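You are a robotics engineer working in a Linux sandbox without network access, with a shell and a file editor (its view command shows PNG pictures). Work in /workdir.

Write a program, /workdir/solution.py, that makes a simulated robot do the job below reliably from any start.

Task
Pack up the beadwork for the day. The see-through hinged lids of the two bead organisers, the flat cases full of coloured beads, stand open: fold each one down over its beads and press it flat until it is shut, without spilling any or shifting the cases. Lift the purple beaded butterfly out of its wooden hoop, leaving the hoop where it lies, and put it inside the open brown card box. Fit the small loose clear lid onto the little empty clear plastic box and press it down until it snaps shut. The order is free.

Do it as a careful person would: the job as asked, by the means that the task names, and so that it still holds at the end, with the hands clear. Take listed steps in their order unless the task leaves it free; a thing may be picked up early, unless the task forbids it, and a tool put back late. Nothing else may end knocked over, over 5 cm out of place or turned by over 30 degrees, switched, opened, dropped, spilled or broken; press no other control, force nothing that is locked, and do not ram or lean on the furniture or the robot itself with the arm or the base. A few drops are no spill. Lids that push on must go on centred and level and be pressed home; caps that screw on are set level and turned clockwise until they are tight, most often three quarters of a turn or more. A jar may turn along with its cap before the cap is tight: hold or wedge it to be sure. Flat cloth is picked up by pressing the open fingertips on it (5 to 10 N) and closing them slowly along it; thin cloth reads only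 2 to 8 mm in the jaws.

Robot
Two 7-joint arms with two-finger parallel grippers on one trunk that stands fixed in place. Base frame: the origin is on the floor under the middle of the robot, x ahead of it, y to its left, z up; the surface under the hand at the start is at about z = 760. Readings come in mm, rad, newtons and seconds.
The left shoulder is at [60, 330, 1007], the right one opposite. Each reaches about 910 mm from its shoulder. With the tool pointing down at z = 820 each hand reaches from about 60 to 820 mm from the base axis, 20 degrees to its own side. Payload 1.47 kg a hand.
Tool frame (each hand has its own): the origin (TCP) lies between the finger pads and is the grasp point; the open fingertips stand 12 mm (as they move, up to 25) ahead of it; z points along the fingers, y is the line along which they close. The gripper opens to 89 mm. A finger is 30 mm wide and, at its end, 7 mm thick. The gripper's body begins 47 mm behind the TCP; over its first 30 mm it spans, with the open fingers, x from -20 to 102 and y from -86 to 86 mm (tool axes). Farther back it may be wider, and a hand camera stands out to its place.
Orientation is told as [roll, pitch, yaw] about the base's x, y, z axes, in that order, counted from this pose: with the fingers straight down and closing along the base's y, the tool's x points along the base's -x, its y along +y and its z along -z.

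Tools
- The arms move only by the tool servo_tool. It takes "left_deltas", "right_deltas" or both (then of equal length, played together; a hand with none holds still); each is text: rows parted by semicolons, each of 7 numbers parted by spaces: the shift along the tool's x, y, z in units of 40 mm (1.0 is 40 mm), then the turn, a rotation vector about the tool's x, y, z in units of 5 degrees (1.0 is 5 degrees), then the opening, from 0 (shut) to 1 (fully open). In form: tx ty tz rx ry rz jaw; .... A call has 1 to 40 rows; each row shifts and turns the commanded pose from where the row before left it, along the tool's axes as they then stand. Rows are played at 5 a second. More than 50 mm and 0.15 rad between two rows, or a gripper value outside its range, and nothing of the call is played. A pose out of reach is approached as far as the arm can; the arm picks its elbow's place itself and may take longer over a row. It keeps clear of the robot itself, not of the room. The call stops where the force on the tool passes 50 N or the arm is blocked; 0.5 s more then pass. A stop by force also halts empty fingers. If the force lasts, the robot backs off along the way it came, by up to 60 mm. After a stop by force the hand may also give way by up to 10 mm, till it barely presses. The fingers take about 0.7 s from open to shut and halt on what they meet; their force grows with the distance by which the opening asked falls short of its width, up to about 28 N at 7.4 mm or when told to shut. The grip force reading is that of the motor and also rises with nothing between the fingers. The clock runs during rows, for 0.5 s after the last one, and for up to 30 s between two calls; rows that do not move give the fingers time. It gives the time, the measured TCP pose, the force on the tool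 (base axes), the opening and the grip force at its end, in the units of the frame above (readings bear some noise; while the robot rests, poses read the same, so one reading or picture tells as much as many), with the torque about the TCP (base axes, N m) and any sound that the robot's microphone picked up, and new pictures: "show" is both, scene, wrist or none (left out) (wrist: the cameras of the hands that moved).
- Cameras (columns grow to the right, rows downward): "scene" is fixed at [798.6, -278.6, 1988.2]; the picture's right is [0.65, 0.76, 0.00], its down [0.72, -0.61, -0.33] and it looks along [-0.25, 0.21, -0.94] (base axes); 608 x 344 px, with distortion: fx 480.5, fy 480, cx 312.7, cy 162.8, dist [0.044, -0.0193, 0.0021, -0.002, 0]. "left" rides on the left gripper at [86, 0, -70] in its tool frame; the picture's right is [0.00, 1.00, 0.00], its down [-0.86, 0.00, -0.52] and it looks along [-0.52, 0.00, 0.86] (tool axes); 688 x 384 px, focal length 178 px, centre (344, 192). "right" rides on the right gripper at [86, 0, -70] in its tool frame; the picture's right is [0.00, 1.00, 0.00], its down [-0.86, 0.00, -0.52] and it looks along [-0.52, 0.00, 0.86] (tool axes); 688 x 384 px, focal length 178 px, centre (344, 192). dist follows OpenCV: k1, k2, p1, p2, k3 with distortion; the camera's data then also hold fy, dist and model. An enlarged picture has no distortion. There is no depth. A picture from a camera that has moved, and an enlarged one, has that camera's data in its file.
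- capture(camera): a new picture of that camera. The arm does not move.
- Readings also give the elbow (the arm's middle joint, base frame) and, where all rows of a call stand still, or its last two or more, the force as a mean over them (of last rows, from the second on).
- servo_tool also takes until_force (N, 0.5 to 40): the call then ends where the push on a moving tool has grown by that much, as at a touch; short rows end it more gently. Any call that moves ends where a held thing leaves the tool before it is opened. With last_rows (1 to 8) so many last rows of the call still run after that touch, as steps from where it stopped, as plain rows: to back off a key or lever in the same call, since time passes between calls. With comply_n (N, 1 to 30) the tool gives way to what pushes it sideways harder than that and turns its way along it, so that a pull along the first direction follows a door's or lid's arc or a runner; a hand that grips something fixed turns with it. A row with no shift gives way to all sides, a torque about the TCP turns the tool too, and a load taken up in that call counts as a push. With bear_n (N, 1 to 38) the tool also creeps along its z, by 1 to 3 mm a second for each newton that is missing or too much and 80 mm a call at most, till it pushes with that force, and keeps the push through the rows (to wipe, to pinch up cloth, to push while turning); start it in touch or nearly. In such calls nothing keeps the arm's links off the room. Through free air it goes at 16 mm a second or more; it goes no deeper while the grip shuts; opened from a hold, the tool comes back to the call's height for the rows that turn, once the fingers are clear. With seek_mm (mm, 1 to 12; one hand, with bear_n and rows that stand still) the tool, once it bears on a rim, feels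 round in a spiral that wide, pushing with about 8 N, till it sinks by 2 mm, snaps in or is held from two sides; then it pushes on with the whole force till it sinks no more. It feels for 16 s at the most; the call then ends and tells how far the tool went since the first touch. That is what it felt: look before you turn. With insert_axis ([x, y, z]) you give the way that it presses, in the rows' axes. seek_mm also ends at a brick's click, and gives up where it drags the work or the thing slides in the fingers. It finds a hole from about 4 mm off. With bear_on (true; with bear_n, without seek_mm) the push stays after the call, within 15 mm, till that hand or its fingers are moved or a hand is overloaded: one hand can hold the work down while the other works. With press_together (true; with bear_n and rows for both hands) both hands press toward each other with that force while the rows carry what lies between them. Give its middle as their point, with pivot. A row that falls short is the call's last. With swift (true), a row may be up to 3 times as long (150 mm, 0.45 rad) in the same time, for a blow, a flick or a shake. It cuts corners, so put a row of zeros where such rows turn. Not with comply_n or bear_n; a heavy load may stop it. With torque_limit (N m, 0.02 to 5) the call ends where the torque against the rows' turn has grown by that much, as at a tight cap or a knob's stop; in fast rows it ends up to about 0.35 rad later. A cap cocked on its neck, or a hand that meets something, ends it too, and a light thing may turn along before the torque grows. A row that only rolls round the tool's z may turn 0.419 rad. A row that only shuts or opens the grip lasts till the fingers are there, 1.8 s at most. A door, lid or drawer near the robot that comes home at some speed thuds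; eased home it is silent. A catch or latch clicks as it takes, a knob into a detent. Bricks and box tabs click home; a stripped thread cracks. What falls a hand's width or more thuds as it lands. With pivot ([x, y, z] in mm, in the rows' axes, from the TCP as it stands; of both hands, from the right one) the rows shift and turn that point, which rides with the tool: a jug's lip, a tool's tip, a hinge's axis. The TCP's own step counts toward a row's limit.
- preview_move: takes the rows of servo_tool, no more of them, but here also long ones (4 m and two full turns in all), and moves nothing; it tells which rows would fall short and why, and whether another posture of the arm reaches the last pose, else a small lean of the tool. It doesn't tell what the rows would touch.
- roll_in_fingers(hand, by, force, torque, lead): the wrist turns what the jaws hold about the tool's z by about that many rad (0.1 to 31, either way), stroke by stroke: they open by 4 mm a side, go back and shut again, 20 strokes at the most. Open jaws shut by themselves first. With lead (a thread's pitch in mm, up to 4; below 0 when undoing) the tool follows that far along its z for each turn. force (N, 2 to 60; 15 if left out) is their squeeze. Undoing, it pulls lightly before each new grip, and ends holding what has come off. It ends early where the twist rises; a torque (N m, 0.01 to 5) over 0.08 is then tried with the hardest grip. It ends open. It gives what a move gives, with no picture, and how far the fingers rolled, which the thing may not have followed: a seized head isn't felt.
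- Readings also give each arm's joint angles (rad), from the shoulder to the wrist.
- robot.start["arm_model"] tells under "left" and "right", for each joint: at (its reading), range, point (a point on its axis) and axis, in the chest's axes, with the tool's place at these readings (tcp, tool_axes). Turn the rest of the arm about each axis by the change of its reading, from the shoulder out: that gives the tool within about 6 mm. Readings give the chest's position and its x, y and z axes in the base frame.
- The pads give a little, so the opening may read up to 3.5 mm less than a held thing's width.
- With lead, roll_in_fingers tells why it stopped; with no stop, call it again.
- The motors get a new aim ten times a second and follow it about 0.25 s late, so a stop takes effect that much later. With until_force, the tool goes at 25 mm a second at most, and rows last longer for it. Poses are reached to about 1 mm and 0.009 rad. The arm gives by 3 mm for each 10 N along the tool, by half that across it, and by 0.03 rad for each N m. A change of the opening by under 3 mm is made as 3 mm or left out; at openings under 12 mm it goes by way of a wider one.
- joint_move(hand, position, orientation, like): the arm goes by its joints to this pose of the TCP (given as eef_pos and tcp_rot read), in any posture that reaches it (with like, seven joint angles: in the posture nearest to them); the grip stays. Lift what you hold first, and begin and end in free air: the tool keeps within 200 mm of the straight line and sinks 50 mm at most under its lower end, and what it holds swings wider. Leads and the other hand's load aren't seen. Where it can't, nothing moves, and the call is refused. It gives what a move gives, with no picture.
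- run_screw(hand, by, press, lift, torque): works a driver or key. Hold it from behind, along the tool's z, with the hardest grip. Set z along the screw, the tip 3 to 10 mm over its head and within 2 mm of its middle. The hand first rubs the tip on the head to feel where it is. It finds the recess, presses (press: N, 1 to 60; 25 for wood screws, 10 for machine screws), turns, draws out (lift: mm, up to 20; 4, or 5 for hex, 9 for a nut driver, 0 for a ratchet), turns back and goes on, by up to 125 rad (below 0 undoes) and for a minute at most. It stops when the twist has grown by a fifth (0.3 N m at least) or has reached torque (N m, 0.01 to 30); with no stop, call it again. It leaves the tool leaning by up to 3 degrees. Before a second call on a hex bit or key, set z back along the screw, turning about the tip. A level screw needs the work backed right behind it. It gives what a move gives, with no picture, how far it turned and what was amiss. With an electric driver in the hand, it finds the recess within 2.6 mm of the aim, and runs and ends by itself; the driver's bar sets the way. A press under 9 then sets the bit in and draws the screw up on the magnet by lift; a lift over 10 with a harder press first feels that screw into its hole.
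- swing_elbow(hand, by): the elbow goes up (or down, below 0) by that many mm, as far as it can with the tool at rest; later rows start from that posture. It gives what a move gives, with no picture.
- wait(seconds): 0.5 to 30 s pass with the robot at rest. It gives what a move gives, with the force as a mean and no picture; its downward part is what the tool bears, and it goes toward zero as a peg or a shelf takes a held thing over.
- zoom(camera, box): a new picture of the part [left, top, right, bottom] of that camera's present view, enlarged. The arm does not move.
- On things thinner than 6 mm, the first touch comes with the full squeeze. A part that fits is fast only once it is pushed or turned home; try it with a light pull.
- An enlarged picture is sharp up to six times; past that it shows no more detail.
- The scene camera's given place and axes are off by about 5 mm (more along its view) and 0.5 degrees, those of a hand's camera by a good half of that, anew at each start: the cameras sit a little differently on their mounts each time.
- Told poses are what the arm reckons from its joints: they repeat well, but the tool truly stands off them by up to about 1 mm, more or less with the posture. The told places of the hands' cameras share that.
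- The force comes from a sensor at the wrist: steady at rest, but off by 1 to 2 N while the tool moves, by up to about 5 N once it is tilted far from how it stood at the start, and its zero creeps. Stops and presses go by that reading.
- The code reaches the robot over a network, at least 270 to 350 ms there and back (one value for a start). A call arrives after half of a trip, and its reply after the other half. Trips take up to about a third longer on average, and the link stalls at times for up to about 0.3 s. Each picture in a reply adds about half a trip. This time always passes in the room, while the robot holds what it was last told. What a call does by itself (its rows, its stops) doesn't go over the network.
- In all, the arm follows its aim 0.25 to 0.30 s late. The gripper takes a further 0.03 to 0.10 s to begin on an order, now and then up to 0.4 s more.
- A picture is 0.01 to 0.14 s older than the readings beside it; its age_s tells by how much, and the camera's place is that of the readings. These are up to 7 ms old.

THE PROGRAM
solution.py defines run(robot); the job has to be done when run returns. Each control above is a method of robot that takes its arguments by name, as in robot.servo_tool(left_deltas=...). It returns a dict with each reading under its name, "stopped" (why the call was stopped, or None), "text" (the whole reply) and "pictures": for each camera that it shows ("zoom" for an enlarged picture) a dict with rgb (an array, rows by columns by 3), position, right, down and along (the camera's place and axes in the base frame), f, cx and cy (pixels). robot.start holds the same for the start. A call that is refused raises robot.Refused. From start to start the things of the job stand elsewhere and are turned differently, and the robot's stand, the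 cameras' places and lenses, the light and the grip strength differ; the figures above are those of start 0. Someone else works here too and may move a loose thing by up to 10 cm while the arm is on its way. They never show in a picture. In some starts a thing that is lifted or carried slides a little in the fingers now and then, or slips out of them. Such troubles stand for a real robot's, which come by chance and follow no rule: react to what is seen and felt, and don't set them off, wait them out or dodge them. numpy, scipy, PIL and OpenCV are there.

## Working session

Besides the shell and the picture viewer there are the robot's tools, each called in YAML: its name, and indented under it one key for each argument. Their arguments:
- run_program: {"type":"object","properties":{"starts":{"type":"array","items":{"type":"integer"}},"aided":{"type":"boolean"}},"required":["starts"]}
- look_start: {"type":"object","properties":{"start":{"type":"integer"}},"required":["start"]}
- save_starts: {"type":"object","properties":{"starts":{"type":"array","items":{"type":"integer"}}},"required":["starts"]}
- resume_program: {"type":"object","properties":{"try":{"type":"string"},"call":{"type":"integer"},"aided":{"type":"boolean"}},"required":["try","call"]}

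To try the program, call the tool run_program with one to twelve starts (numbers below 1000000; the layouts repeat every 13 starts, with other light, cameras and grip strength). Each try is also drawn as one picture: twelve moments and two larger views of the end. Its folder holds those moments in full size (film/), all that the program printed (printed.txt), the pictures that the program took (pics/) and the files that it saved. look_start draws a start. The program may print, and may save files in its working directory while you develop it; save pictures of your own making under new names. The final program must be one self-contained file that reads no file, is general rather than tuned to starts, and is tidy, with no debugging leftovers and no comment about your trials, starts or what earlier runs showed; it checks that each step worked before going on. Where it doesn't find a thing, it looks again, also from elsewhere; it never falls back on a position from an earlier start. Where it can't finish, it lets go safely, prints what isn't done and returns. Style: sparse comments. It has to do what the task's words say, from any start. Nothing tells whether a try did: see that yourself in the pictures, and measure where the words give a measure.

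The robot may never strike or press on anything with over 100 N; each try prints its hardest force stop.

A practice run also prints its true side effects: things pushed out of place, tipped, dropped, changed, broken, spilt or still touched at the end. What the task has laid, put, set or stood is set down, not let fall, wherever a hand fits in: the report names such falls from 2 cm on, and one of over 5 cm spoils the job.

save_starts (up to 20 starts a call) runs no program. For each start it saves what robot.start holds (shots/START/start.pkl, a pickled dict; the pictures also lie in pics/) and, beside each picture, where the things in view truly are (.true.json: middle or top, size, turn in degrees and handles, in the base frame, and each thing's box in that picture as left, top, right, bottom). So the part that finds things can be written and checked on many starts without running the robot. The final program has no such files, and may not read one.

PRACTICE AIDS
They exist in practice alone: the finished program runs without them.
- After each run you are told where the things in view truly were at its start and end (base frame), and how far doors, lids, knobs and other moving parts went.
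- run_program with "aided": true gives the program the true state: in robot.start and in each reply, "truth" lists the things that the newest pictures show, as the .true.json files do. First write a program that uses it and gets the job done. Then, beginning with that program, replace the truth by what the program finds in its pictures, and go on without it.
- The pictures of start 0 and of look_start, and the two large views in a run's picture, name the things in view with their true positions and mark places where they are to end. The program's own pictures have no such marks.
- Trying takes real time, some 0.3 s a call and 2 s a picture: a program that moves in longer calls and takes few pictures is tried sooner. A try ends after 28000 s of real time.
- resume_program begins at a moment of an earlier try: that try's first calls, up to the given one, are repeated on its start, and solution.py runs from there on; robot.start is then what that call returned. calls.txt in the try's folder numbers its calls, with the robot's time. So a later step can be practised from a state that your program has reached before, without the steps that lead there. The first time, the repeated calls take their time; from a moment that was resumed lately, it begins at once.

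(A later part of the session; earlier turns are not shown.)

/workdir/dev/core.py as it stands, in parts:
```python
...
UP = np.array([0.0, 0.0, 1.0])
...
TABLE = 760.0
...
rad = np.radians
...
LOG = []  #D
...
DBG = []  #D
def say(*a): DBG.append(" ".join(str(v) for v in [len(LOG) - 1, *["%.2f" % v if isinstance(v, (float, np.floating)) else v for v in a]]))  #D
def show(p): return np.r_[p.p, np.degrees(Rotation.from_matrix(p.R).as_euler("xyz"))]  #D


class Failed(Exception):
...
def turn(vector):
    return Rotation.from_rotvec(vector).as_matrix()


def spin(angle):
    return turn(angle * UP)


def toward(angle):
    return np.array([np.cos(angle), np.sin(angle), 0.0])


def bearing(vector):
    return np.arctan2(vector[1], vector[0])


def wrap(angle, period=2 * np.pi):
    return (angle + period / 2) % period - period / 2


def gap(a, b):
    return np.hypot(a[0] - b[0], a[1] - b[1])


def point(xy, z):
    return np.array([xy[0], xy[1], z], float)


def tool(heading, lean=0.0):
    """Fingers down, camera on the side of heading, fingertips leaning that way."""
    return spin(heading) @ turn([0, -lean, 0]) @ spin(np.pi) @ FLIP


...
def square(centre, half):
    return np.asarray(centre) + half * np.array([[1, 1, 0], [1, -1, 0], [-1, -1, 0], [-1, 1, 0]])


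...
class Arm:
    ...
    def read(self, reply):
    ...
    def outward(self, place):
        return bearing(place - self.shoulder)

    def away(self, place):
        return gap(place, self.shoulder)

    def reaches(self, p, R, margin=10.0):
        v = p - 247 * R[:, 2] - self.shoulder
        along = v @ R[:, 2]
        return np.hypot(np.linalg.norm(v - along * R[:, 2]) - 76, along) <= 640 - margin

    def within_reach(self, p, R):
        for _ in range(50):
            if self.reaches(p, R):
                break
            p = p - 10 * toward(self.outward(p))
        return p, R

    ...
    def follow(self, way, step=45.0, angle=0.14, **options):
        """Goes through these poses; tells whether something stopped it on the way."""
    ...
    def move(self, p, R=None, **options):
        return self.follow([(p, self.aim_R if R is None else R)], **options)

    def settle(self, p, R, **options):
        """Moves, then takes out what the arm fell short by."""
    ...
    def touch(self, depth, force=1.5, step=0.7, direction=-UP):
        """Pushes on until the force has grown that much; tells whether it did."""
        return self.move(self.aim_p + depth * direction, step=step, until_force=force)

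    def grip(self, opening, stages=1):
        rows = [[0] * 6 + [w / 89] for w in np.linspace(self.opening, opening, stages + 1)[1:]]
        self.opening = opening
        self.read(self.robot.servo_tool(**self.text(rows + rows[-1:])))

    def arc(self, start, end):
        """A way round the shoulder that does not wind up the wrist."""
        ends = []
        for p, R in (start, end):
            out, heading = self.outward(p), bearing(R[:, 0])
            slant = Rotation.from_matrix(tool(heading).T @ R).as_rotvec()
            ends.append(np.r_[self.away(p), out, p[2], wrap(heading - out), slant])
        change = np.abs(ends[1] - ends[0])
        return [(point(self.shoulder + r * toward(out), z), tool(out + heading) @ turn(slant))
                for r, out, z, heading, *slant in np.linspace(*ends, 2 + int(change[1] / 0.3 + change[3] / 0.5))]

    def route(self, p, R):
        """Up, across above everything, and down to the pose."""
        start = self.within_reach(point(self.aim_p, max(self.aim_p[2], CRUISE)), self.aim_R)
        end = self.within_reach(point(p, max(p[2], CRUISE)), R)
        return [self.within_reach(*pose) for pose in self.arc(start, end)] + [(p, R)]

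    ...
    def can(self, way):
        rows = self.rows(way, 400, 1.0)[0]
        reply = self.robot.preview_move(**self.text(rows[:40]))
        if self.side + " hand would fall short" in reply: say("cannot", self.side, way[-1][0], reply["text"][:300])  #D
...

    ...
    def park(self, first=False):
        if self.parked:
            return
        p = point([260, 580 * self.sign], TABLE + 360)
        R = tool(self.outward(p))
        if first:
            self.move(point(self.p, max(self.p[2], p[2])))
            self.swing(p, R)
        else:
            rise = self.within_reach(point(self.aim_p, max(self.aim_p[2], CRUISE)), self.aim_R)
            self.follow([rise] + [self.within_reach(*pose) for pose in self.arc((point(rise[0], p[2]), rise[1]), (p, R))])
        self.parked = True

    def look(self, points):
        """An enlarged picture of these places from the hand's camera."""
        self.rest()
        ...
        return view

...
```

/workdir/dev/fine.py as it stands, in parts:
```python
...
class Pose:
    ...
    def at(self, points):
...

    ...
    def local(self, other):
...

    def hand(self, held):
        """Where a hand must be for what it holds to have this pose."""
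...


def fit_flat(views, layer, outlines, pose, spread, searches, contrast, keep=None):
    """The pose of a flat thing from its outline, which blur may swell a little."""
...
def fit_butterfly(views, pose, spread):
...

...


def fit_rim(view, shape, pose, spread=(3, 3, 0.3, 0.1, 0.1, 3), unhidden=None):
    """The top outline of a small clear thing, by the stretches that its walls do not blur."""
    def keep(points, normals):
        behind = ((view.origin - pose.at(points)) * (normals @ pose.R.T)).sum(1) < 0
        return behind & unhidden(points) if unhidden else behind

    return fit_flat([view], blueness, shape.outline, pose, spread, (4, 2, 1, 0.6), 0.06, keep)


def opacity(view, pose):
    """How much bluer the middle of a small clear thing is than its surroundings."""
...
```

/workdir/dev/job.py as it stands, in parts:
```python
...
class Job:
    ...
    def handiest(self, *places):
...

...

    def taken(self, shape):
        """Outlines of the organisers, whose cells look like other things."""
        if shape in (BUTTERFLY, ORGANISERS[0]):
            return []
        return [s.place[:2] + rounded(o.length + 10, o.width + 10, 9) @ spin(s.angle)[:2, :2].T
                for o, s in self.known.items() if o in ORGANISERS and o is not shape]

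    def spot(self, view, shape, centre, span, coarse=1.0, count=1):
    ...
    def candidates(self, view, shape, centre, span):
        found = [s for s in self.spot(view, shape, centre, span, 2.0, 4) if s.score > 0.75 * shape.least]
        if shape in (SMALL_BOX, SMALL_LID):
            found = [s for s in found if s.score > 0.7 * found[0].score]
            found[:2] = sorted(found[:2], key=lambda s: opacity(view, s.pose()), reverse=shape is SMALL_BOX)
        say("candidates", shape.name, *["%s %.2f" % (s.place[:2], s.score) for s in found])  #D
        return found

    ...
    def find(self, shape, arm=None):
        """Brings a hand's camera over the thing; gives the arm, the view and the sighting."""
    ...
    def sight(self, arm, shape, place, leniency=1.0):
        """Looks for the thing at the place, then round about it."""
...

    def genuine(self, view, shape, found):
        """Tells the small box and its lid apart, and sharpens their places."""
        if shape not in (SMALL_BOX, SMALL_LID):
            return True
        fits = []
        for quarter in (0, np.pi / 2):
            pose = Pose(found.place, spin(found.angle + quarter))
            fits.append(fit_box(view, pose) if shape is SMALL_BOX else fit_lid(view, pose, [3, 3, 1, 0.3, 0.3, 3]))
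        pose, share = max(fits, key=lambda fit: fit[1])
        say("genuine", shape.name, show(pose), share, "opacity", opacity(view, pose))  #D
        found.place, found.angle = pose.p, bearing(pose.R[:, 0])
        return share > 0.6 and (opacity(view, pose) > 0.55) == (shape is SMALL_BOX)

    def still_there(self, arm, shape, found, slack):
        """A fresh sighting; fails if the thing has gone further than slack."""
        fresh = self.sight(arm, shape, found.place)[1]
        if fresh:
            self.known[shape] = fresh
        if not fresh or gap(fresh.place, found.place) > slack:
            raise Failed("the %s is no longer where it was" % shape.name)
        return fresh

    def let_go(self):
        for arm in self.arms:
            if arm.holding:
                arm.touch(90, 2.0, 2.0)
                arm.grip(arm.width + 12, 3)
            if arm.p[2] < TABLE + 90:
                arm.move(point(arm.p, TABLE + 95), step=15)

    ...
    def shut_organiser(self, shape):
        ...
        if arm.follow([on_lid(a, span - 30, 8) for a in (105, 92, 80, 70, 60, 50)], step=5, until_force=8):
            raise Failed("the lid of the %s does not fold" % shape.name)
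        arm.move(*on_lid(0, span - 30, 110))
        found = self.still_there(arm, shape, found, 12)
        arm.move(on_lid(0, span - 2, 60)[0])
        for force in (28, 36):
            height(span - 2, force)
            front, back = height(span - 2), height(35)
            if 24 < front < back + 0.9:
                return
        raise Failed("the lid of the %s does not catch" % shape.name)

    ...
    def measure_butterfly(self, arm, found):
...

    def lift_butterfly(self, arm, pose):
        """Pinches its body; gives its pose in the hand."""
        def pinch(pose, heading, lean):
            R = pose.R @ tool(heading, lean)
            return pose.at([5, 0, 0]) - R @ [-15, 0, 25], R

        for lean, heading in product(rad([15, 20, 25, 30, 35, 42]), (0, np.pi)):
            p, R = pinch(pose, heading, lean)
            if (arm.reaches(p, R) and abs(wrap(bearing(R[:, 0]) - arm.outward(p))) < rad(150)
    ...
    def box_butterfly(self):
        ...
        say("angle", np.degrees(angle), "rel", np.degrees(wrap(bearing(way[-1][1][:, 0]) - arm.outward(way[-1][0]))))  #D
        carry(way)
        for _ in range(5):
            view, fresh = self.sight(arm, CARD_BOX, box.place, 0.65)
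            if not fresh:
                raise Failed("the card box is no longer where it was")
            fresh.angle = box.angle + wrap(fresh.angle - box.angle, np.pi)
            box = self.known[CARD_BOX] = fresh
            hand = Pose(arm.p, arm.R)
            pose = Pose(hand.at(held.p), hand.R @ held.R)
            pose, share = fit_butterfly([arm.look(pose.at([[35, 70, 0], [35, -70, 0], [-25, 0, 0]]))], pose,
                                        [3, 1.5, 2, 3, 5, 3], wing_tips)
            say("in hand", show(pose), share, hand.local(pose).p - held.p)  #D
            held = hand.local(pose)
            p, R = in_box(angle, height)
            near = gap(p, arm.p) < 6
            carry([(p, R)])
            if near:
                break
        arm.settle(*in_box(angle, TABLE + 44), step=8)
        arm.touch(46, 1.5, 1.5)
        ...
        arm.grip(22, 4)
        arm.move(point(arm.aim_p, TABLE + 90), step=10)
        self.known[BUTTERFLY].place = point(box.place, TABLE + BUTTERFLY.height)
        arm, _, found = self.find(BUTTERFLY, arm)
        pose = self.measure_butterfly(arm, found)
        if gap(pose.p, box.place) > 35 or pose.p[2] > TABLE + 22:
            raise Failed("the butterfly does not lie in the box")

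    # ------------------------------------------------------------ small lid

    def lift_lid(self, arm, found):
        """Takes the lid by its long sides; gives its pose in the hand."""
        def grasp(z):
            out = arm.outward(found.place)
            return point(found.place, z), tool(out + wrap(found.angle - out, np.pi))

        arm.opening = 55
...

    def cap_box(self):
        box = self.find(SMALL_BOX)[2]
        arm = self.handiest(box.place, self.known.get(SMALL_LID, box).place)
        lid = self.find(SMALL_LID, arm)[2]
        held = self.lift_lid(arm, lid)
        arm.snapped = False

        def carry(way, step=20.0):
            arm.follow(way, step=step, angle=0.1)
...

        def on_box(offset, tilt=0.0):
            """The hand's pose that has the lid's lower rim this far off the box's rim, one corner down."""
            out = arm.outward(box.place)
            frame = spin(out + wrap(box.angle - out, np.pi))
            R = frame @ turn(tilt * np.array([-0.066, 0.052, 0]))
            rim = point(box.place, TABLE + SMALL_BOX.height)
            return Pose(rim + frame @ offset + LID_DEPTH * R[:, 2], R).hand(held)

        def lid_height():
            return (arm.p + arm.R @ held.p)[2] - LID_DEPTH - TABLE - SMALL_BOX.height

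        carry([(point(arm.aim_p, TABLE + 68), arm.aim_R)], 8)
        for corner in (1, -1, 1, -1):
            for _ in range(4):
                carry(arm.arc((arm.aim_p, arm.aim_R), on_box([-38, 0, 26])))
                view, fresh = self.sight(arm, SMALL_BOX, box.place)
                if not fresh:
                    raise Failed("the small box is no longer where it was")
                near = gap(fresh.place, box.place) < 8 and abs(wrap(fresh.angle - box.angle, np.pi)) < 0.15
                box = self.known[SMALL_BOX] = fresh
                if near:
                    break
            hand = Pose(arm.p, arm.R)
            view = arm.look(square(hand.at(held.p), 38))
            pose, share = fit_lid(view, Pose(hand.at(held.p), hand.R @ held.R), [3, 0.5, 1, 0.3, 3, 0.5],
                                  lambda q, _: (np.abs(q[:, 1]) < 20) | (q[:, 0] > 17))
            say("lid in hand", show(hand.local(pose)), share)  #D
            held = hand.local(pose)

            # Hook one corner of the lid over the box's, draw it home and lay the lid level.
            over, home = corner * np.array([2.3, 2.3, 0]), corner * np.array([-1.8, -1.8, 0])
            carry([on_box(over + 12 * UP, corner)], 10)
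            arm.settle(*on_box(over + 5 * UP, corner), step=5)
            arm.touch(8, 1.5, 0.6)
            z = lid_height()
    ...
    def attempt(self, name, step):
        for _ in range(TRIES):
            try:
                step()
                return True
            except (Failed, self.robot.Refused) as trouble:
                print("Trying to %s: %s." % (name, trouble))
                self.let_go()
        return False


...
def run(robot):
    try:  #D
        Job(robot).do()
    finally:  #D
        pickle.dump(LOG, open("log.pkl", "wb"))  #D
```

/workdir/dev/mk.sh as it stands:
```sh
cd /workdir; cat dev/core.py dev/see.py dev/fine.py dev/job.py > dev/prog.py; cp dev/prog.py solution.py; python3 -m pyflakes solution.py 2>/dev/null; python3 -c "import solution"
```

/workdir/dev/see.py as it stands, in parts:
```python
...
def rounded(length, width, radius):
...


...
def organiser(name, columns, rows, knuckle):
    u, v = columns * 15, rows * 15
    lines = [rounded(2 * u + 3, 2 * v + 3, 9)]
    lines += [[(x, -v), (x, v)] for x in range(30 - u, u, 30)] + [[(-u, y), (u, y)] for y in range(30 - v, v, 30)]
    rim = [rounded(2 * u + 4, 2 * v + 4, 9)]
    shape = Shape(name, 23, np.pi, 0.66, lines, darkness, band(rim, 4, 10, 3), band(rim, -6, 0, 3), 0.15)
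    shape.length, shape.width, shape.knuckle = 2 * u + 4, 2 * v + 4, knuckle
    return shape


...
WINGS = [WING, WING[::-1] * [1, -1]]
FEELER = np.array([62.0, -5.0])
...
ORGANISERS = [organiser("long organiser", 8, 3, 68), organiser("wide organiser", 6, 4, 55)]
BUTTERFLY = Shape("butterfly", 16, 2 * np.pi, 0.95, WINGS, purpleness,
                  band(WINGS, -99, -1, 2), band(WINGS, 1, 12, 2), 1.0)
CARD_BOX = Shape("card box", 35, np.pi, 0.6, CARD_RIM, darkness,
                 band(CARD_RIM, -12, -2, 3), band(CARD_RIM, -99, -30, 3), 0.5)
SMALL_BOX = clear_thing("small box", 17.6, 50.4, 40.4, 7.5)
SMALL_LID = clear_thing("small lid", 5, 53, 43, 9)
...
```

```bash
cd /workdir/dev; python3 - <<'E'
s=open('fine.py').read()
s=s.replace('''    def keep(points, normals):
        behind''','''    def bluer(rgb):
        return (rgb[..., 2] - rgb[..., 0]) / 130

    def keep(points, normals):
        behind''').replace("fit_flat([view], blueness, shape.outline","fit_flat([view], bluer, shape.outline").replace("spread=(3, 3, 0.3, 0.1, 0.1, 3)","spread=(3, 3, 0.2, 0.1, 0.1, 3)")
open('fine.py','w').write(s)
s=open('job.py').read()
s=s.replace('''        """Outlines of the organisers, whose cells look like other things."""
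        if shape in (BUTTERFLY, ORGANISERS[0]):
            return []
        return [s.place[:2] + rounded(o.length + 10, o.width + 10, 9) @ spin(s.angle)[:2, :2].T
                for o, s in self.known.items() if o in ORGANISERS and o is not shape]
''','''        """Outlines of the known things that could be mistaken for this one."""
        others = {BUTTERFLY: [], SMALL_LID: ORGANISERS + [SMALL_BOX], ORGANISERS[0]: [], ORGANISERS[1]: ORGANISERS[:1]}
        return [s.place[:2] + 1.1 * o.outline[0] @ spin(s.angle)[:2, :2].T
                for o, s in self.known.items() if o in others.get(shape, ORGANISERS)]
''')
s=s.replace('''        if shape in (SMALL_BOX, SMALL_LID):
            found = [s for s in found if s.score > 0.7 * found[0].score]
            found[:2] = sorted(found[:2], key=lambda s: opacity(view, s.pose()), reverse=shape is SMALL_BOX)
''','')
a=s.index('    def genuine');b=s.index('    def still_there')
s=s[:a]+'''    def genuine(self, view, shape, found):
        """Checks a small clear thing by its rim, and sharpens its place."""
        if shape not in (SMALL_BOX, SMALL_LID):
            return True
        pose, share = max((fit_rim(view, shape, Pose(found.place, spin(found.angle + quarter)))
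                           for quarter in (0, np.pi / 2)), key=lambda fit: fit[1])
        found.place, found.angle, found.opacity = pose.p, bearing(pose.R[:, 0]), opacity(view, pose)
        say("genuine", shape.name, show(pose), share, "opacity", found.opacity)  #D
        return share > 0.6

'''+s[b:]
s=s.replace("if 24 < front < back + 0.9:","if 23 < front < back + 0.9:")
a=s.index('    def lift_butterfly');b=s.index('    # ------------------------------------------------------------ small lid')
s=s[:a]+'''    @staticmethod
    def pinch(pose, heading, lean):
        """The hand's pose that has the fingers' lowest corners beside the butterfly's body."""
        R = pose.R @ tool(heading, lean)
        return pose.at([5, 0, 0]) - R @ [-15, 0, 25], R

    def pinches(self, arm, pose):
        """The headings and leans at which this arm reaches the butterfly, the most upright first."""
        for lean, heading in product(rad([15, 20, 25, 30, 35, 40, 45]), (0, np.pi)):
            p, R = self.pinch(pose, heading, lean)
            if arm.reaches(p, R, 5) and abs(wrap(bearing(R[:, 0]) - arm.outward(p))) < rad(150):
                yield heading, lean

    def lift_butterfly(self):
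        """Pinches its body; gives the arm, and the butterfly's pose in the hand."""
        def ease(arm):
            return min([lean for _, lean in self.pinches(arm, found.pose())] + [9]), arm.away(found.place)

        looker, _, found = self.find(BUTTERFLY)
        arm = min(self.arms, key=ease)
        if arm is not looker:
            found = self.find(BUTTERFLY, arm)[2]
        pose = self.measure_butterfly(arm, found)
        for heading, lean in self.pinches(arm, pose):
            p, R = self.pinch(pose, heading, lean)
            way = arm.arc((arm.aim_p, arm.aim_R), (p + 45 * UP, R))
            if arm.can(way + [(p - 4 * UP, R)]):
                break
        else:
            raise Failed("the butterfly is out of reach")
        arm.opening = 24
        arm.follow(way)
        arm.move(p + 16 * UP, R, step=15)
        view = arm.look(pose.at([[35, 70, 0], [35, -70, 0], [-45, 0, 0]]))
        fresh, share = fit_butterfly([view], pose, [3, 3, 0.5, 0.5, 1, 3])
        say("relook", arm.side, np.degrees(lean), heading, show(fresh), share)  #D
        if share < 0.25 or gap(fresh.p, pose.p) > 5:
            raise Failed("the butterfly is no longer where it was")
        p, R = self.pinch(fresh, heading, lean)
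        arm.settle(p + 5 * UP, R, step=8)
        arm.touch(13, 1.5, 0.8)
        say("corner", fresh.R.T @ (arm.p + arm.R @ [-15, 0, 25] - fresh.p), arm.reply[arm.side + "_ft_force"])  #D
        arm.grip(7, 5)
        say("gripped", arm.width, arm.reply[arm.side + "_gripper_force"])  #D
        held = Pose(arm.p, arm.R).local(fresh)
        arm.move(arm.aim_p + 15 * UP, step=3)
        say("lifted", arm.width, arm.reply[arm.side + "_gripper_force"])  #D
        if not arm.holding:
            raise Failed("the fingers missed the butterfly")
        return arm, held

    def box_butterfly(self):
        box = self.find(CARD_BOX)[2]
        arm, held = self.lift_butterfly()
        height = TABLE + 85  # its wings hang down

        def in_box(angle, z):
            """The hand's pose that has the butterfly level in the middle of the box."""
            hull = np.vstack(WINGS + [FEELER]) @ spin(angle)[:2, :2].T
            middle = spin(box.angle) @ point((hull.max(0) + hull.min(0)) / 2, 0)
            return Pose(point(box.place - middle, z), spin(box.angle + angle)).hand(held)

        def awkward(angle):
            p, R = in_box(angle, height)
            twist = abs(wrap(bearing(R[:, 0]) - arm.outward(p)))
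            return twist + 2 * (abs(np.sin(angle)) > 0.6) + max(0, 300 - arm.away(p - 247 * R[:, 2])) / 25

        rise = height - (arm.p + arm.R @ held.p)[2]
        self.carry(arm, BUTTERFLY, [arm.within_reach(arm.aim_p + rise * UP, arm.aim_R, 3)], 10)
        for angle in sorted(rad([24, -24, 156, -156, 57, -57, 123, -123]), key=awkward):
            way = arm.arc((arm.aim_p, arm.aim_R), in_box(angle, height))
            if arm.can(way + [in_box(angle, TABLE)]):
                break
        else:
            raise Failed("the card box is out of reach")
        say("angle", np.degrees(angle), "rel", np.degrees(wrap(bearing(way[-1][1][:, 0]) - arm.outward(way[-1][0]))))  #D
        self.carry(arm, BUTTERFLY, way)
        for _ in range(4):
            fresh = self.sight(arm, CARD_BOX, box.place, 0.6)[1]
            if not fresh:
                raise Failed("the card box is no longer where it was")
            moved = gap(fresh.place, box.place) > 8
            fresh.angle = box.angle + wrap(fresh.angle - box.angle, np.pi)
            box = self.known[CARD_BOX] = fresh
            self.carry(arm, BUTTERFLY, [in_box(angle, height)])
            if not moved:
                break
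        arm.settle(*in_box(angle, height - 10), step=8)
        arm.touch(80, 1.5, 2.0)
        say("set down", arm.p + arm.R @ held.p, arm.holding)  #D
        arm.move(arm.aim_p + 1.2 * UP)
        arm.grip(22, 4)
        arm.move(point(arm.aim_p, TABLE + 90), step=10)
        self.known[BUTTERFLY].place = point(box.place, TABLE + BUTTERFLY.height)
        pose = self.measure_butterfly(arm, self.find(BUTTERFLY, arm)[2])
        if gap(pose.p, box.place) > 35 or pose.p[2] > TABLE + 22:
            raise Failed("the butterfly does not lie in the box")

'''+s[b:]
s=s.replace('''    def let_go(self):''','''    def carry(self, arm, shape, way, step=20.0):
        arm.follow(way, step=step, angle=0.09)
        say("carry", arm.p, arm.width, arm.reply[arm.side + "_gripper_force"])  #D
        if not arm.holding:
            self.known[shape].place = point(arm.p, TABLE + shape.height)
            raise Failed("the %s slipped out" % shape.name)

    def let_go(self):''')
a=s.index('    def cap_box');b=s.index('        def on_box')
s=s[:a]+'''    def find_box_and_lid(self):
        """They look alike, but less of the table shows through the box."""
        for _ in range(3):
            box = self.find(SMALL_BOX)[2]
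            arm = self.handiest(box.place, self.known.get(SMALL_LID, box).place)
            lid = self.find(SMALL_LID, arm)[2]
            if lid.opacity > box.opacity:
                self.known[SMALL_BOX], self.known[SMALL_LID] = lid, box
            elif arm is self.handiest(box.place, lid.place):
                break
        return arm, box, lid

    def cap_box(self):
        arm, box, lid = self.find_box_and_lid()
        held = self.lift_lid(arm, lid)
        arm.snapped = False
        carry = partial(self.carry, arm, SMALL_LID)

'''+s[b:]
s=s.replace("on_box([-38, 0, 26])","on_box([-44, 0, 26])")
a=s.index('            hand = Pose(arm.p, arm.R)\n            view = arm.look(square(hand.at');b=s.index('            say("lid in hand"')
s=s[:a]+'''            hand = Pose(arm.p, arm.R)
            view = arm.look(square(hand.at(held.p), 38))
            pose, share = fit_rim(view, SMALL_LID, Pose(hand.at(held.p), hand.R @ held.R), [3, 0.3, 0.1, 0.1, 0.1, 0.3],
                                  lambda points: np.abs(points[:, 1]) < 20)
'''+s[b:]
s=s.replace('''        pickle.dump(LOG, open("log.pkl", "wb"))  #D''','''        pickle.dump(LOG, open("log.pkl", "wb"))  #D
        open("dbg.txt", "w").write("\\n".join(DBG) + "\\n")  #D''')
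s=s.replace('''                print("Trying to %s: %s." % (name, trouble))
''','''                print("Trying to %s: %s." % (name, trouble))
                say("FAILED", trouble)  #D
''')
open('job.py','w').write(s)
s=open('core.py').read()
s=s.replace('''    def within_reach(self, p, R):
        for _ in range(50):
            if self.reaches(p, R):
                break
            p = p - 10 * toward(self.outward(p))
''','''    def within_reach(self, p, R, margin=10.0):
        for _ in range(200):
            if self.reaches(p, R, margin):
                break
            p = p - 3 * toward(self.outward(p))
''')
s=s.replace('''        return [(point(self.shoulder + r * toward(out), z), tool(out + heading) @ turn(slant))
''','''        return [self.within_reach(point(self.shoulder + r * toward(out), z), tool(out + heading) @ turn(slant), 3)
''')
s=s.replace("return [self.within_reach(*pose) for pose in self.arc(start, end)] + [(p, R)]","return self.arc(start, end) + [(p, R)]")
s=s.replace("self.follow([rise] + [self.within_reach(*pose) for pose in self.arc((point(rise[0], p[2]), rise[1]), (p, R))])","self.follow([rise] + self.arc((point(rise[0], p[2]), rise[1]), (p, R)))")
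open('core.py','w').write(s)
s=open('see.py').read()
s=s.replace("shape.length, shape.width, shape.knuckle = 2 * u + 4, 2 * v + 4, knuckle","shape.outline, shape.width, shape.knuckle = rim, 2 * v + 4, knuckle")
open('see.py','w').write(s)
E
sh mk.sh; grep -n "length" job.py; cat > summ2.py <<'E'
import sys,glob,re
for d in sorted(glob.glob(f'/workdir/runs/{sys.argv[1]}_*'),key=lambda s:int(s.split('start')[1])):
    print('==',d[-12:])
    for l in open(d+'/dbg.txt'):
        if re.search(sys.argv[2],l): print('  ',l.rstrip()[:230])
E
```

```text
(no output)
```

run_program:
  starts: [3,10,5,8,11,12]

```text
start 3: the program ran to its end; ended at 381 s after 175 calls; force stops 0; side effects: none; picture: runs/024_start3/film.png
truly, at the start (base frame, mm): cut bead organiser lid middle [709.0, -163.0, 831.0], turned to 91.0 degrees (shut 0.0, open 180.0); seed bead organiser lid middle [676.0, 139.0, 846.0], turned to 91.0 degrees (shut 0.0, open 180.0); beaded felt butterfly middle [828.0, -35.0, 777.0], turned -90.0 degrees; brown gift box top [408.0, 25.0, 761.0], turned 169.0 degrees; small findings box middle [288.0, -244.0, 769.0], turned 39.0 degrees; small findings box lid middle [480.0, -210.0, 763.0], turned -90.0 degrees; brown gift box middle [408.0, 25.0, 777.0], turned 169.0 degrees; tailor's chalk middle [612.0, -344.0, 763.0], turned -55.0 degrees
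truly, at the end (base frame, mm): cut bead organiser lid middle [748.0, -123.0, 786.0], turned to -0.0 degrees (shut 0.0, open 180.0); seed bead organiser lid middle [729.0, 90.0, 786.0], turned to -0.0 degrees (shut 0.0, open 180.0); beaded felt butterfly middle [829.0, -36.0, 774.0], turned -87.0 degrees; brown gift box top [408.0, 25.0, 761.0], turned 169.0 degrees; small findings box middle [287.0, -243.0, 769.0], turned 39.0 degrees; order card middle [295.0, -675.0, 760.0], turned -93.0 degrees; lilac floss skein middle [356.0, 724.0, 768.0], turned -101.0 degrees; brown gift box lid middle [420.0, -680.0, 767.0], turned -90.0 degrees; rubber stamp middle [305.0, -790.0, 799.0], turned -10.0 degrees; spray bottle middle [435.0, -797.0, 870.0], turned 0.0 degrees
truly, parts that move: cut bead organiser lid turns from 0 (shut) to 180 (open) degrees: 91 at the start, -0 to 91 on the way, -0 at the end; seed bead organiser lid turns from 0 (shut) to 180 (open) degrees: 91 at the start, -0 to 91 on the way, -0 at the end; iron heat dial turns from 0 (shut) to 270 (open) degrees: 0 at the start, 0 to 0 on the way, 0 at the end; embroidery hoop thumbscrew turns from 0 (shut) to 1440 (open) degrees: -0 at the start, -0 to -0 on the way, 0 at the end; light box power button slides from 0 (shut) to 2 (open) mm: -0 at the start, -0 to -0 on the way, -0 at the end; small hoop thumbscrew turns from 0 (shut) to 1440 (open) degrees: 0 at the start, 0 to 0 on the way, 0 at the end
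Trying to put the butterfly in the card box: the butterfly slipped out.
Trying to put the butterfly in the card box: the butterfly is out of reach.
Trying to put the butterfly in the card box: the butterfly is out of reach.
Not done: put the butterfly in the card box

start 10: the program ran to its end; ended at 364 s after 178 calls; force stops 0; side effects: none; picture: runs/024_start10/film.png
truly, at the start (base frame, mm): cut bead organiser lid middle [659.0, -163.0, 831.0], turned to 91.0 degrees (shut 0.0, open 180.0); seed bead organiser lid middle [626.0, 139.0, 846.0], turned to 91.0 degrees (shut 0.0, open 180.0); beaded felt butterfly middle [778.0, -35.0, 777.0], turned -90.0 degrees; brown gift box top [322.0, 100.0, 761.0], turned -176.0 degrees; small findings box middle [212.0, -161.0, 769.0], turned 104.0 degrees; brown gift box middle [322.0, 100.0, 777.0], turned -176.0 degrees; small findings box lid middle [430.0, -210.0, 763.0], turned -90.0 degrees; tailor's chalk middle [562.0, -344.0, 763.0], turned -55.0 degrees; seed bead organiser middle [679.0, 90.0, 775.0], turned 47.0 degrees; black felt sheet middle [674.0, 2.0, 764.0], turned -90.0 degrees
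truly, at the end (base frame, mm): cut bead organiser lid middle [698.0, -123.0, 786.0], turned to -0.0 degrees (shut 0.0, open 180.0); seed bead organiser lid middle [679.0, 90.0, 786.0], turned to -0.0 degrees (shut 0.0, open 180.0); beaded felt butterfly middle [324.0, 94.0, 764.0], turned -39.0 degrees; brown gift box top [321.0, 101.0, 761.0], turned -176.0 degrees; small findings box middle [211.0, -161.0, 769.0], turned 104.0 degrees; order card middle [245.0, -675.0, 760.0], turned -93.0 degrees; brown gift box lid middle [370.0, -680.0, 767.0], turned -90.0 degrees; lilac floss skein middle [306.0, 724.0, 768.0], turned -101.0 degrees; rubber stamp middle [255.0, -790.0, 799.0], turned -10.0 degrees; coral floss skein middle [495.0, 462.0, 767.0], turned -92.0 degrees
truly, parts that move: cut bead organiser lid turns from 0 (shut) to 180 (open) degrees: 91 at the start, -0 to 91 on the way, -0 at the end; seed bead organiser lid turns from 0 (shut) to 180 (open) degrees: 91 at the start, -0 to 91 on the way, -0 at the end; iron heat dial turns from 0 (shut) to 270 (open) degrees: 0 at the start, 0 to 0 on the way, 0 at the end; embroidery hoop thumbscrew turns from 0 (shut) to 1440 (open) degrees: -0 at the start, -0 to -0 on the way, 0 at the end; light box power button slides from 0 (shut) to 2 (open) mm: -0 at the start, -0 to -0 on the way, -0 at the end; kitchen scale tare button slides from 0 (shut) to 2 (open) mm: -0 at the start, -0 to -0 on the way, -0 at the end
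All done.

start 5: the program ran to its end; ended at 369 s after 180 calls; force stops 1, the hardest at 50 N; side effects: none; picture: runs/024_start5/film.png
truly, at the start (base frame, mm): cut bead organiser lid middle [659.0, -113.0, 831.0], turned to 91.0 degrees (shut 0.0, open 180.0); seed bead organiser lid middle [626.0, 189.0, 846.0], turned to 91.0 degrees (shut 0.0, open 180.0); beaded felt butterfly middle [778.0, 15.0, 777.0], turned -90.0 degrees; brown gift box top [288.0, -65.0, 761.0], turned 66.0 degrees; small findings box middle [378.0, 173.0, 769.0], turned 138.0 degrees; spray bottle trigger middle [348.0, -747.0, 935.0], turned to -0.0 degrees (shut 0.0, open 20.0); spray bottle middle [385.0, -747.0, 870.0], turned 0.0 degrees; brown gift box lid middle [370.0, -630.0, 767.0], turned -90.0 degrees; iron heat dial middle [665.0, -670.0, 844.0], turned to 0.0 degrees (shut 0.0, open 270.0); rubber stamp middle [255.0, -740.0, 799.0], turned -10.0 degrees; iron middle [650.0, -670.0, 841.0], turned 0.0 degrees; ink pad lid middle [323.0, -832.0, 762.0], turned to 180.0 degrees (shut 0.0, open 180.0); order card middle [245.0, -625.0, 760.0], turned -93.0 degrees; silicone iron rest middle [650.0, -670.0, 762.0], turned -90.0 degrees; hand vacuum middle [614.0, -832.0, 836.0], turned 0.0 degrees; ink pad middle [249.0, -832.0, 766.0], turned -90.0 degrees
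truly, at the end (base frame, mm): cut bead organiser lid middle [697.0, -73.0, 786.0], turned to -0.0 degrees (shut 0.0, open 180.0); seed bead organiser lid middle [678.0, 140.0, 786.0], turned to -0.0 degrees (shut 0.0, open 180.0); beaded felt butterfly middle [282.0, -65.0, 764.0], turned -159.0 degrees; brown gift box top [289.0, -66.0, 761.0], turned 67.0 degrees; small findings box middle [378.0, 173.0, 769.0], turned 138.0 degrees; small findings box lid middle [454.0, 97.0, 765.0], turned -50.0 degrees; seed bead organiser middle [679.0, 140.0, 775.0], turned 47.0 degrees; black felt sheet middle [674.0, 52.0, 764.0], turned -90.0 degrees; brown gift box middle [289.0, -66.0, 777.0], turned 67.0 degrees; grid mat middle [708.0, 50.0, 761.0], turned -90.0 degrees; cut bead organiser middle [698.0, -72.0, 775.0], turned 137.0 degrees; lilac floss skein middle [306.0, 774.0, 768.0], turned -101.0 degrees; embroidery hoop inner ring middle [771.0, 32.0, 769.0], turned -93.0 degrees; embroidery hoop outer ring middle [778.0, 32.0, 769.0], turned -93.0 degrees; purple felt offcut middle [766.0, 125.0, 765.0], turned -90.0 degrees; coral floss skein middle [495.0, 512.0, 767.0], turned -92.0 degrees
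truly, parts that move: cut bead organiser lid turns from 0 (shut) to 180 (open) degrees: 91 at the start, -0 to 91 on the way, -0 at the end; seed bead organiser lid turns from 0 (shut) to 180 (open) degrees: 91 at the start, -0 to 91 on the way, -0 at the end; spray bottle trigger turns from 0 (shut) to 20 (open) degrees: -0 at the start, -0 to -0 on the way, -0 at the end; iron heat dial turns from 0 (shut) to 270 (open) degrees: 0 at the start, 0 to 0 on the way, 0 at the end; ink pad lid turns from 0 (shut) to 180 (open) degrees: 180 at the start, 180 to 180 on the way, 180 at the end; bead spinner power button slides from 0 (shut) to 2 (open) mm: -0 at the start, -0 to -0 on the way, -0 at the end; embroidery hoop thumbscrew turns from 0 (shut) to 1440 (open) degrees: -0 at the start, -0 to -0 on the way, 0 at the end; light box power button slides from 0 (shut) to 2 (open) mm: -0 at the start, -0 to -0 on the way, -0 at the end
Trying to snap the small lid on: the small box is no longer where it was.
Trying to snap the small lid on: the left hand did not get there.
Trying to snap the small lid on: the left hand did not get there.
Not done: snap the small lid on

start 8: the program ran to its end; ended at 300 s after 150 calls; force stops 0; side effects: none; picture: runs/024_start8/film.png
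truly, at the start (base frame, mm): cut bead organiser lid middle [659.0, -63.0, 831.0], turned to 91.0 degrees (shut 0.0, open 180.0); seed bead organiser lid middle [626.0, 239.0, 846.0], turned to 91.0 degrees (shut 0.0, open 180.0); beaded felt butterfly middle [778.0, 65.0, 777.0], turned -90.0 degrees; brown gift box top [363.0, 282.0, 761.0], turned -126.0 degrees; small findings box middle [246.0, -23.0, 769.0], turned 45.0 degrees; brown gift box middle [363.0, 282.0, 777.0], turned -126.0 degrees; small findings box lid middle [430.0, -110.0, 763.0], turned -90.0 degrees; tailor's chalk middle [562.0, -244.0, 763.0], turned -55.0 degrees; seed bead organiser middle [679.0, 190.0, 775.0], turned 47.0 degrees; black felt sheet middle [674.0, 102.0, 764.0], turned -90.0 degrees; grid mat middle [708.0, 100.0, 761.0], turned -90.0 degrees; coral floss skein middle [495.0, 562.0, 767.0], turned -92.0 degrees; teal floss skein middle [519.0, 560.0, 767.0], turned -89.0 degrees
truly, at the end (base frame, mm): cut bead organiser lid middle [697.0, -23.0, 786.0], turned to -0.0 degrees (shut 0.0, open 180.0); seed bead organiser lid middle [679.0, 190.0, 786.0], turned to -0.0 degrees (shut 0.0, open 180.0); beaded felt butterfly middle [369.0, 278.0, 764.0], turned 8.0 degrees; brown gift box top [362.0, 282.0, 761.0], turned -126.0 degrees; small findings box middle [246.0, -25.0, 769.0], turned 45.0 degrees; spray bottle trigger middle [348.0, -697.0, 935.0], turned to -0.0 degrees (shut 0.0, open 20.0); spray bottle middle [385.0, -697.0, 870.0], turned 0.0 degrees; rubber stamp middle [255.0, -690.0, 799.0], turned -10.0 degrees; order card middle [245.0, -575.0, 760.0], turned -93.0 degrees; brown gift box lid middle [370.0, -580.0, 767.0], turned -90.0 degrees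; ink pad middle [249.0, -782.0, 766.0], turned -90.0 degrees; ink pad lid middle [323.0, -782.0, 762.0], turned to 180.0 degrees (shut 0.0, open 180.0); coral floss skein middle [495.0, 562.0, 767.0], turned -92.0 degrees; lilac floss skein middle [306.0, 824.0, 768.0], turned -101.0 degrees; teal floss skein middle [519.0, 560.0, 767.0], turned -89.0 degrees
truly, parts that move: cut bead organiser lid turns from 0 (shut) to 180 (open) degrees: 91 at the start, -0 to 91 on the way, -0 at the end; seed bead organiser lid turns from 0 (shut) to 180 (open) degrees: 91 at the start, -0 to 91 on the way, -0 at the end; spray bottle trigger turns from 0 (shut) to 20 (open) degrees: -0 at the start, -0 to -0 on the way, -0 at the end; ink pad lid turns from 0 (shut) to 180 (open) degrees: 180 at the start, 180 to 180 on the way, 180 at the end; iron heat dial turns from 0 (shut) to 270 (open) degrees: 0 at the start, 0 to 0 on the way, 0 at the end; hand vacuum power button slides from 0 (shut) to 2 (open) mm: -0 at the start, -0 to -0 on the way, -0 at the end; embroidery hoop thumbscrew turns from 0 (shut) to 1440 (open) degrees: -0 at the start, -0 to -0 on the way, 0 at the end
All done.

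start 11: the program ran to its end; ended at 326 s after 161 calls; force stops 0; side effects: none; picture: runs/024_start11/film.png
truly, at the start (base frame, mm): cut bead organiser lid middle [709.0, -163.0, 831.0], turned to 91.0 degrees (shut 0.0, open 180.0); seed bead organiser lid middle [676.0, 139.0, 846.0], turned to 91.0 degrees (shut 0.0, open 180.0); beaded felt butterfly middle [828.0, -35.0, 777.0], turned -90.0 degrees; brown gift box top [309.0, 129.0, 761.0], turned -158.0 degrees; small findings box middle [447.0, -126.0, 769.0], turned 90.0 degrees; small findings box lid middle [480.0, -210.0, 763.0], turned -90.0 degrees; brown gift box middle [309.0, 129.0, 777.0], turned -158.0 degrees; tailor's chalk middle [612.0, -344.0, 763.0], turned -55.0 degrees
truly, at the end (base frame, mm): cut bead organiser lid middle [747.0, -123.0, 786.0], turned to -0.0 degrees (shut 0.0, open 180.0); seed bead organiser lid middle [729.0, 90.0, 786.0], turned to -0.0 degrees (shut 0.0, open 180.0); beaded felt butterfly middle [313.0, 123.0, 764.0], turned -21.0 degrees; brown gift box top [308.0, 130.0, 761.0], turned -158.0 degrees; small findings box middle [448.0, -127.0, 769.0], turned 89.0 degrees; order card middle [295.0, -675.0, 760.0], turned -93.0 degrees; lilac floss skein middle [356.0, 724.0, 768.0], turned -101.0 degrees; brown gift box lid middle [420.0, -680.0, 767.0], turned -90.0 degrees; rubber stamp middle [305.0, -790.0, 799.0], turned -10.0 degrees; spray bottle middle [435.0, -797.0, 870.0], turned 0.0 degrees
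truly, parts that move: cut bead organiser lid turns from 0 (shut) to 180 (open) degrees: 91 at the start, -0 to 91 on the way, -0 at the end; seed bead organiser lid turns from 0 (shut) to 180 (open) degrees: 91 at the start, -0 to 91 on the way, -0 at the end; iron heat dial turns from 0 (shut) to 270 (open) degrees: 0 at the start, 0 to 0 on the way, 0 at the end; bead spinner power button slides from 0 (shut) to 2 (open) mm: -0 at the start, -0 to -0 on the way, -0 at the end; embroidery hoop thumbscrew turns from 0 (shut) to 1440 (open) degrees: -0 at the start, -0 to -0 on the way, 0 at the end; lint roller drum turns from 0 (shut) to 360 (open) degrees: -0 at the start, -0 to -0 on the way, -0 at the end
All done.

start 12: the program ran to its end; ended at 310 s after 158 calls; force stops 0; side effects: none; picture: runs/024_start12/film.png
truly, at the start (base frame, mm): cut bead organiser lid middle [659.0, -113.0, 831.0], turned to 91.0 degrees (shut 0.0, open 180.0); seed bead organiser lid middle [626.0, 189.0, 846.0], turned to 91.0 degrees (shut 0.0, open 180.0); beaded felt butterfly middle [778.0, 15.0, 777.0], turned -90.0 degrees; brown gift box top [285.0, 175.0, 761.0], turned -151.0 degrees; small findings box middle [377.0, -219.0, 769.0], turned 34.0 degrees; small findings box lid middle [430.0, -160.0, 763.0], turned -90.0 degrees; brown gift box middle [285.0, 175.0, 777.0], turned -151.0 degrees; tailor's chalk middle [562.0, -294.0, 763.0], turned -55.0 degrees
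truly, at the end (base frame, mm): cut bead organiser lid middle [697.0, -73.0, 786.0], turned to -0.0 degrees (shut 0.0, open 180.0); seed bead organiser lid middle [679.0, 140.0, 786.0], turned to -0.0 degrees (shut 0.0, open 180.0); beaded felt butterfly middle [290.0, 170.0, 764.0], turned -16.0 degrees; brown gift box top [283.0, 177.0, 761.0], turned -151.0 degrees; small findings box middle [377.0, -221.0, 769.0], turned 35.0 degrees; spray bottle middle [385.0, -747.0, 870.0], turned 0.0 degrees; order card middle [245.0, -625.0, 760.0], turned -93.0 degrees; brown gift box lid middle [370.0, -630.0, 767.0], turned -90.0 degrees; rubber stamp middle [255.0, -740.0, 799.0], turned -10.0 degrees; lilac floss skein middle [306.0, 774.0, 768.0], turned -101.0 degrees; coral floss skein middle [495.0, 512.0, 767.0], turned -92.0 degrees; ink pad middle [249.0, -832.0, 766.0], turned -90.0 degrees; teal floss skein middle [519.0, 510.0, 767.0], turned -89.0 degrees; ink pad lid middle [323.0, -832.0, 762.0], turned to 180.0 degrees (shut 0.0, open 180.0)
truly, parts that move: cut bead organiser lid turns from 0 (shut) to 180 (open) degrees: 91 at the start, -0 to 91 on the way, -0 at the end; seed bead organiser lid turns from 0 (shut) to 180 (open) degrees: 91 at the start, -0 to 91 on the way, -0 at the end; ink pad lid turns from 0 (shut) to 180 (open) degrees: 180 at the start, 180 to 180 on the way, 180 at the end; iron heat dial turns from 0 (shut) to 270 (open) degrees: 0 at the start, 0 to 0 on the way, 0 at the end; bead spinner power button slides from 0 (shut) to 2 (open) mm: -0 at the start, -0 to -0 on the way, -0 at the end; embroidery hoop thumbscrew turns from 0 (shut) to 1440 (open) degrees: -0 at the start, -0 to -0 on the way, 0 at the end
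All done.
```

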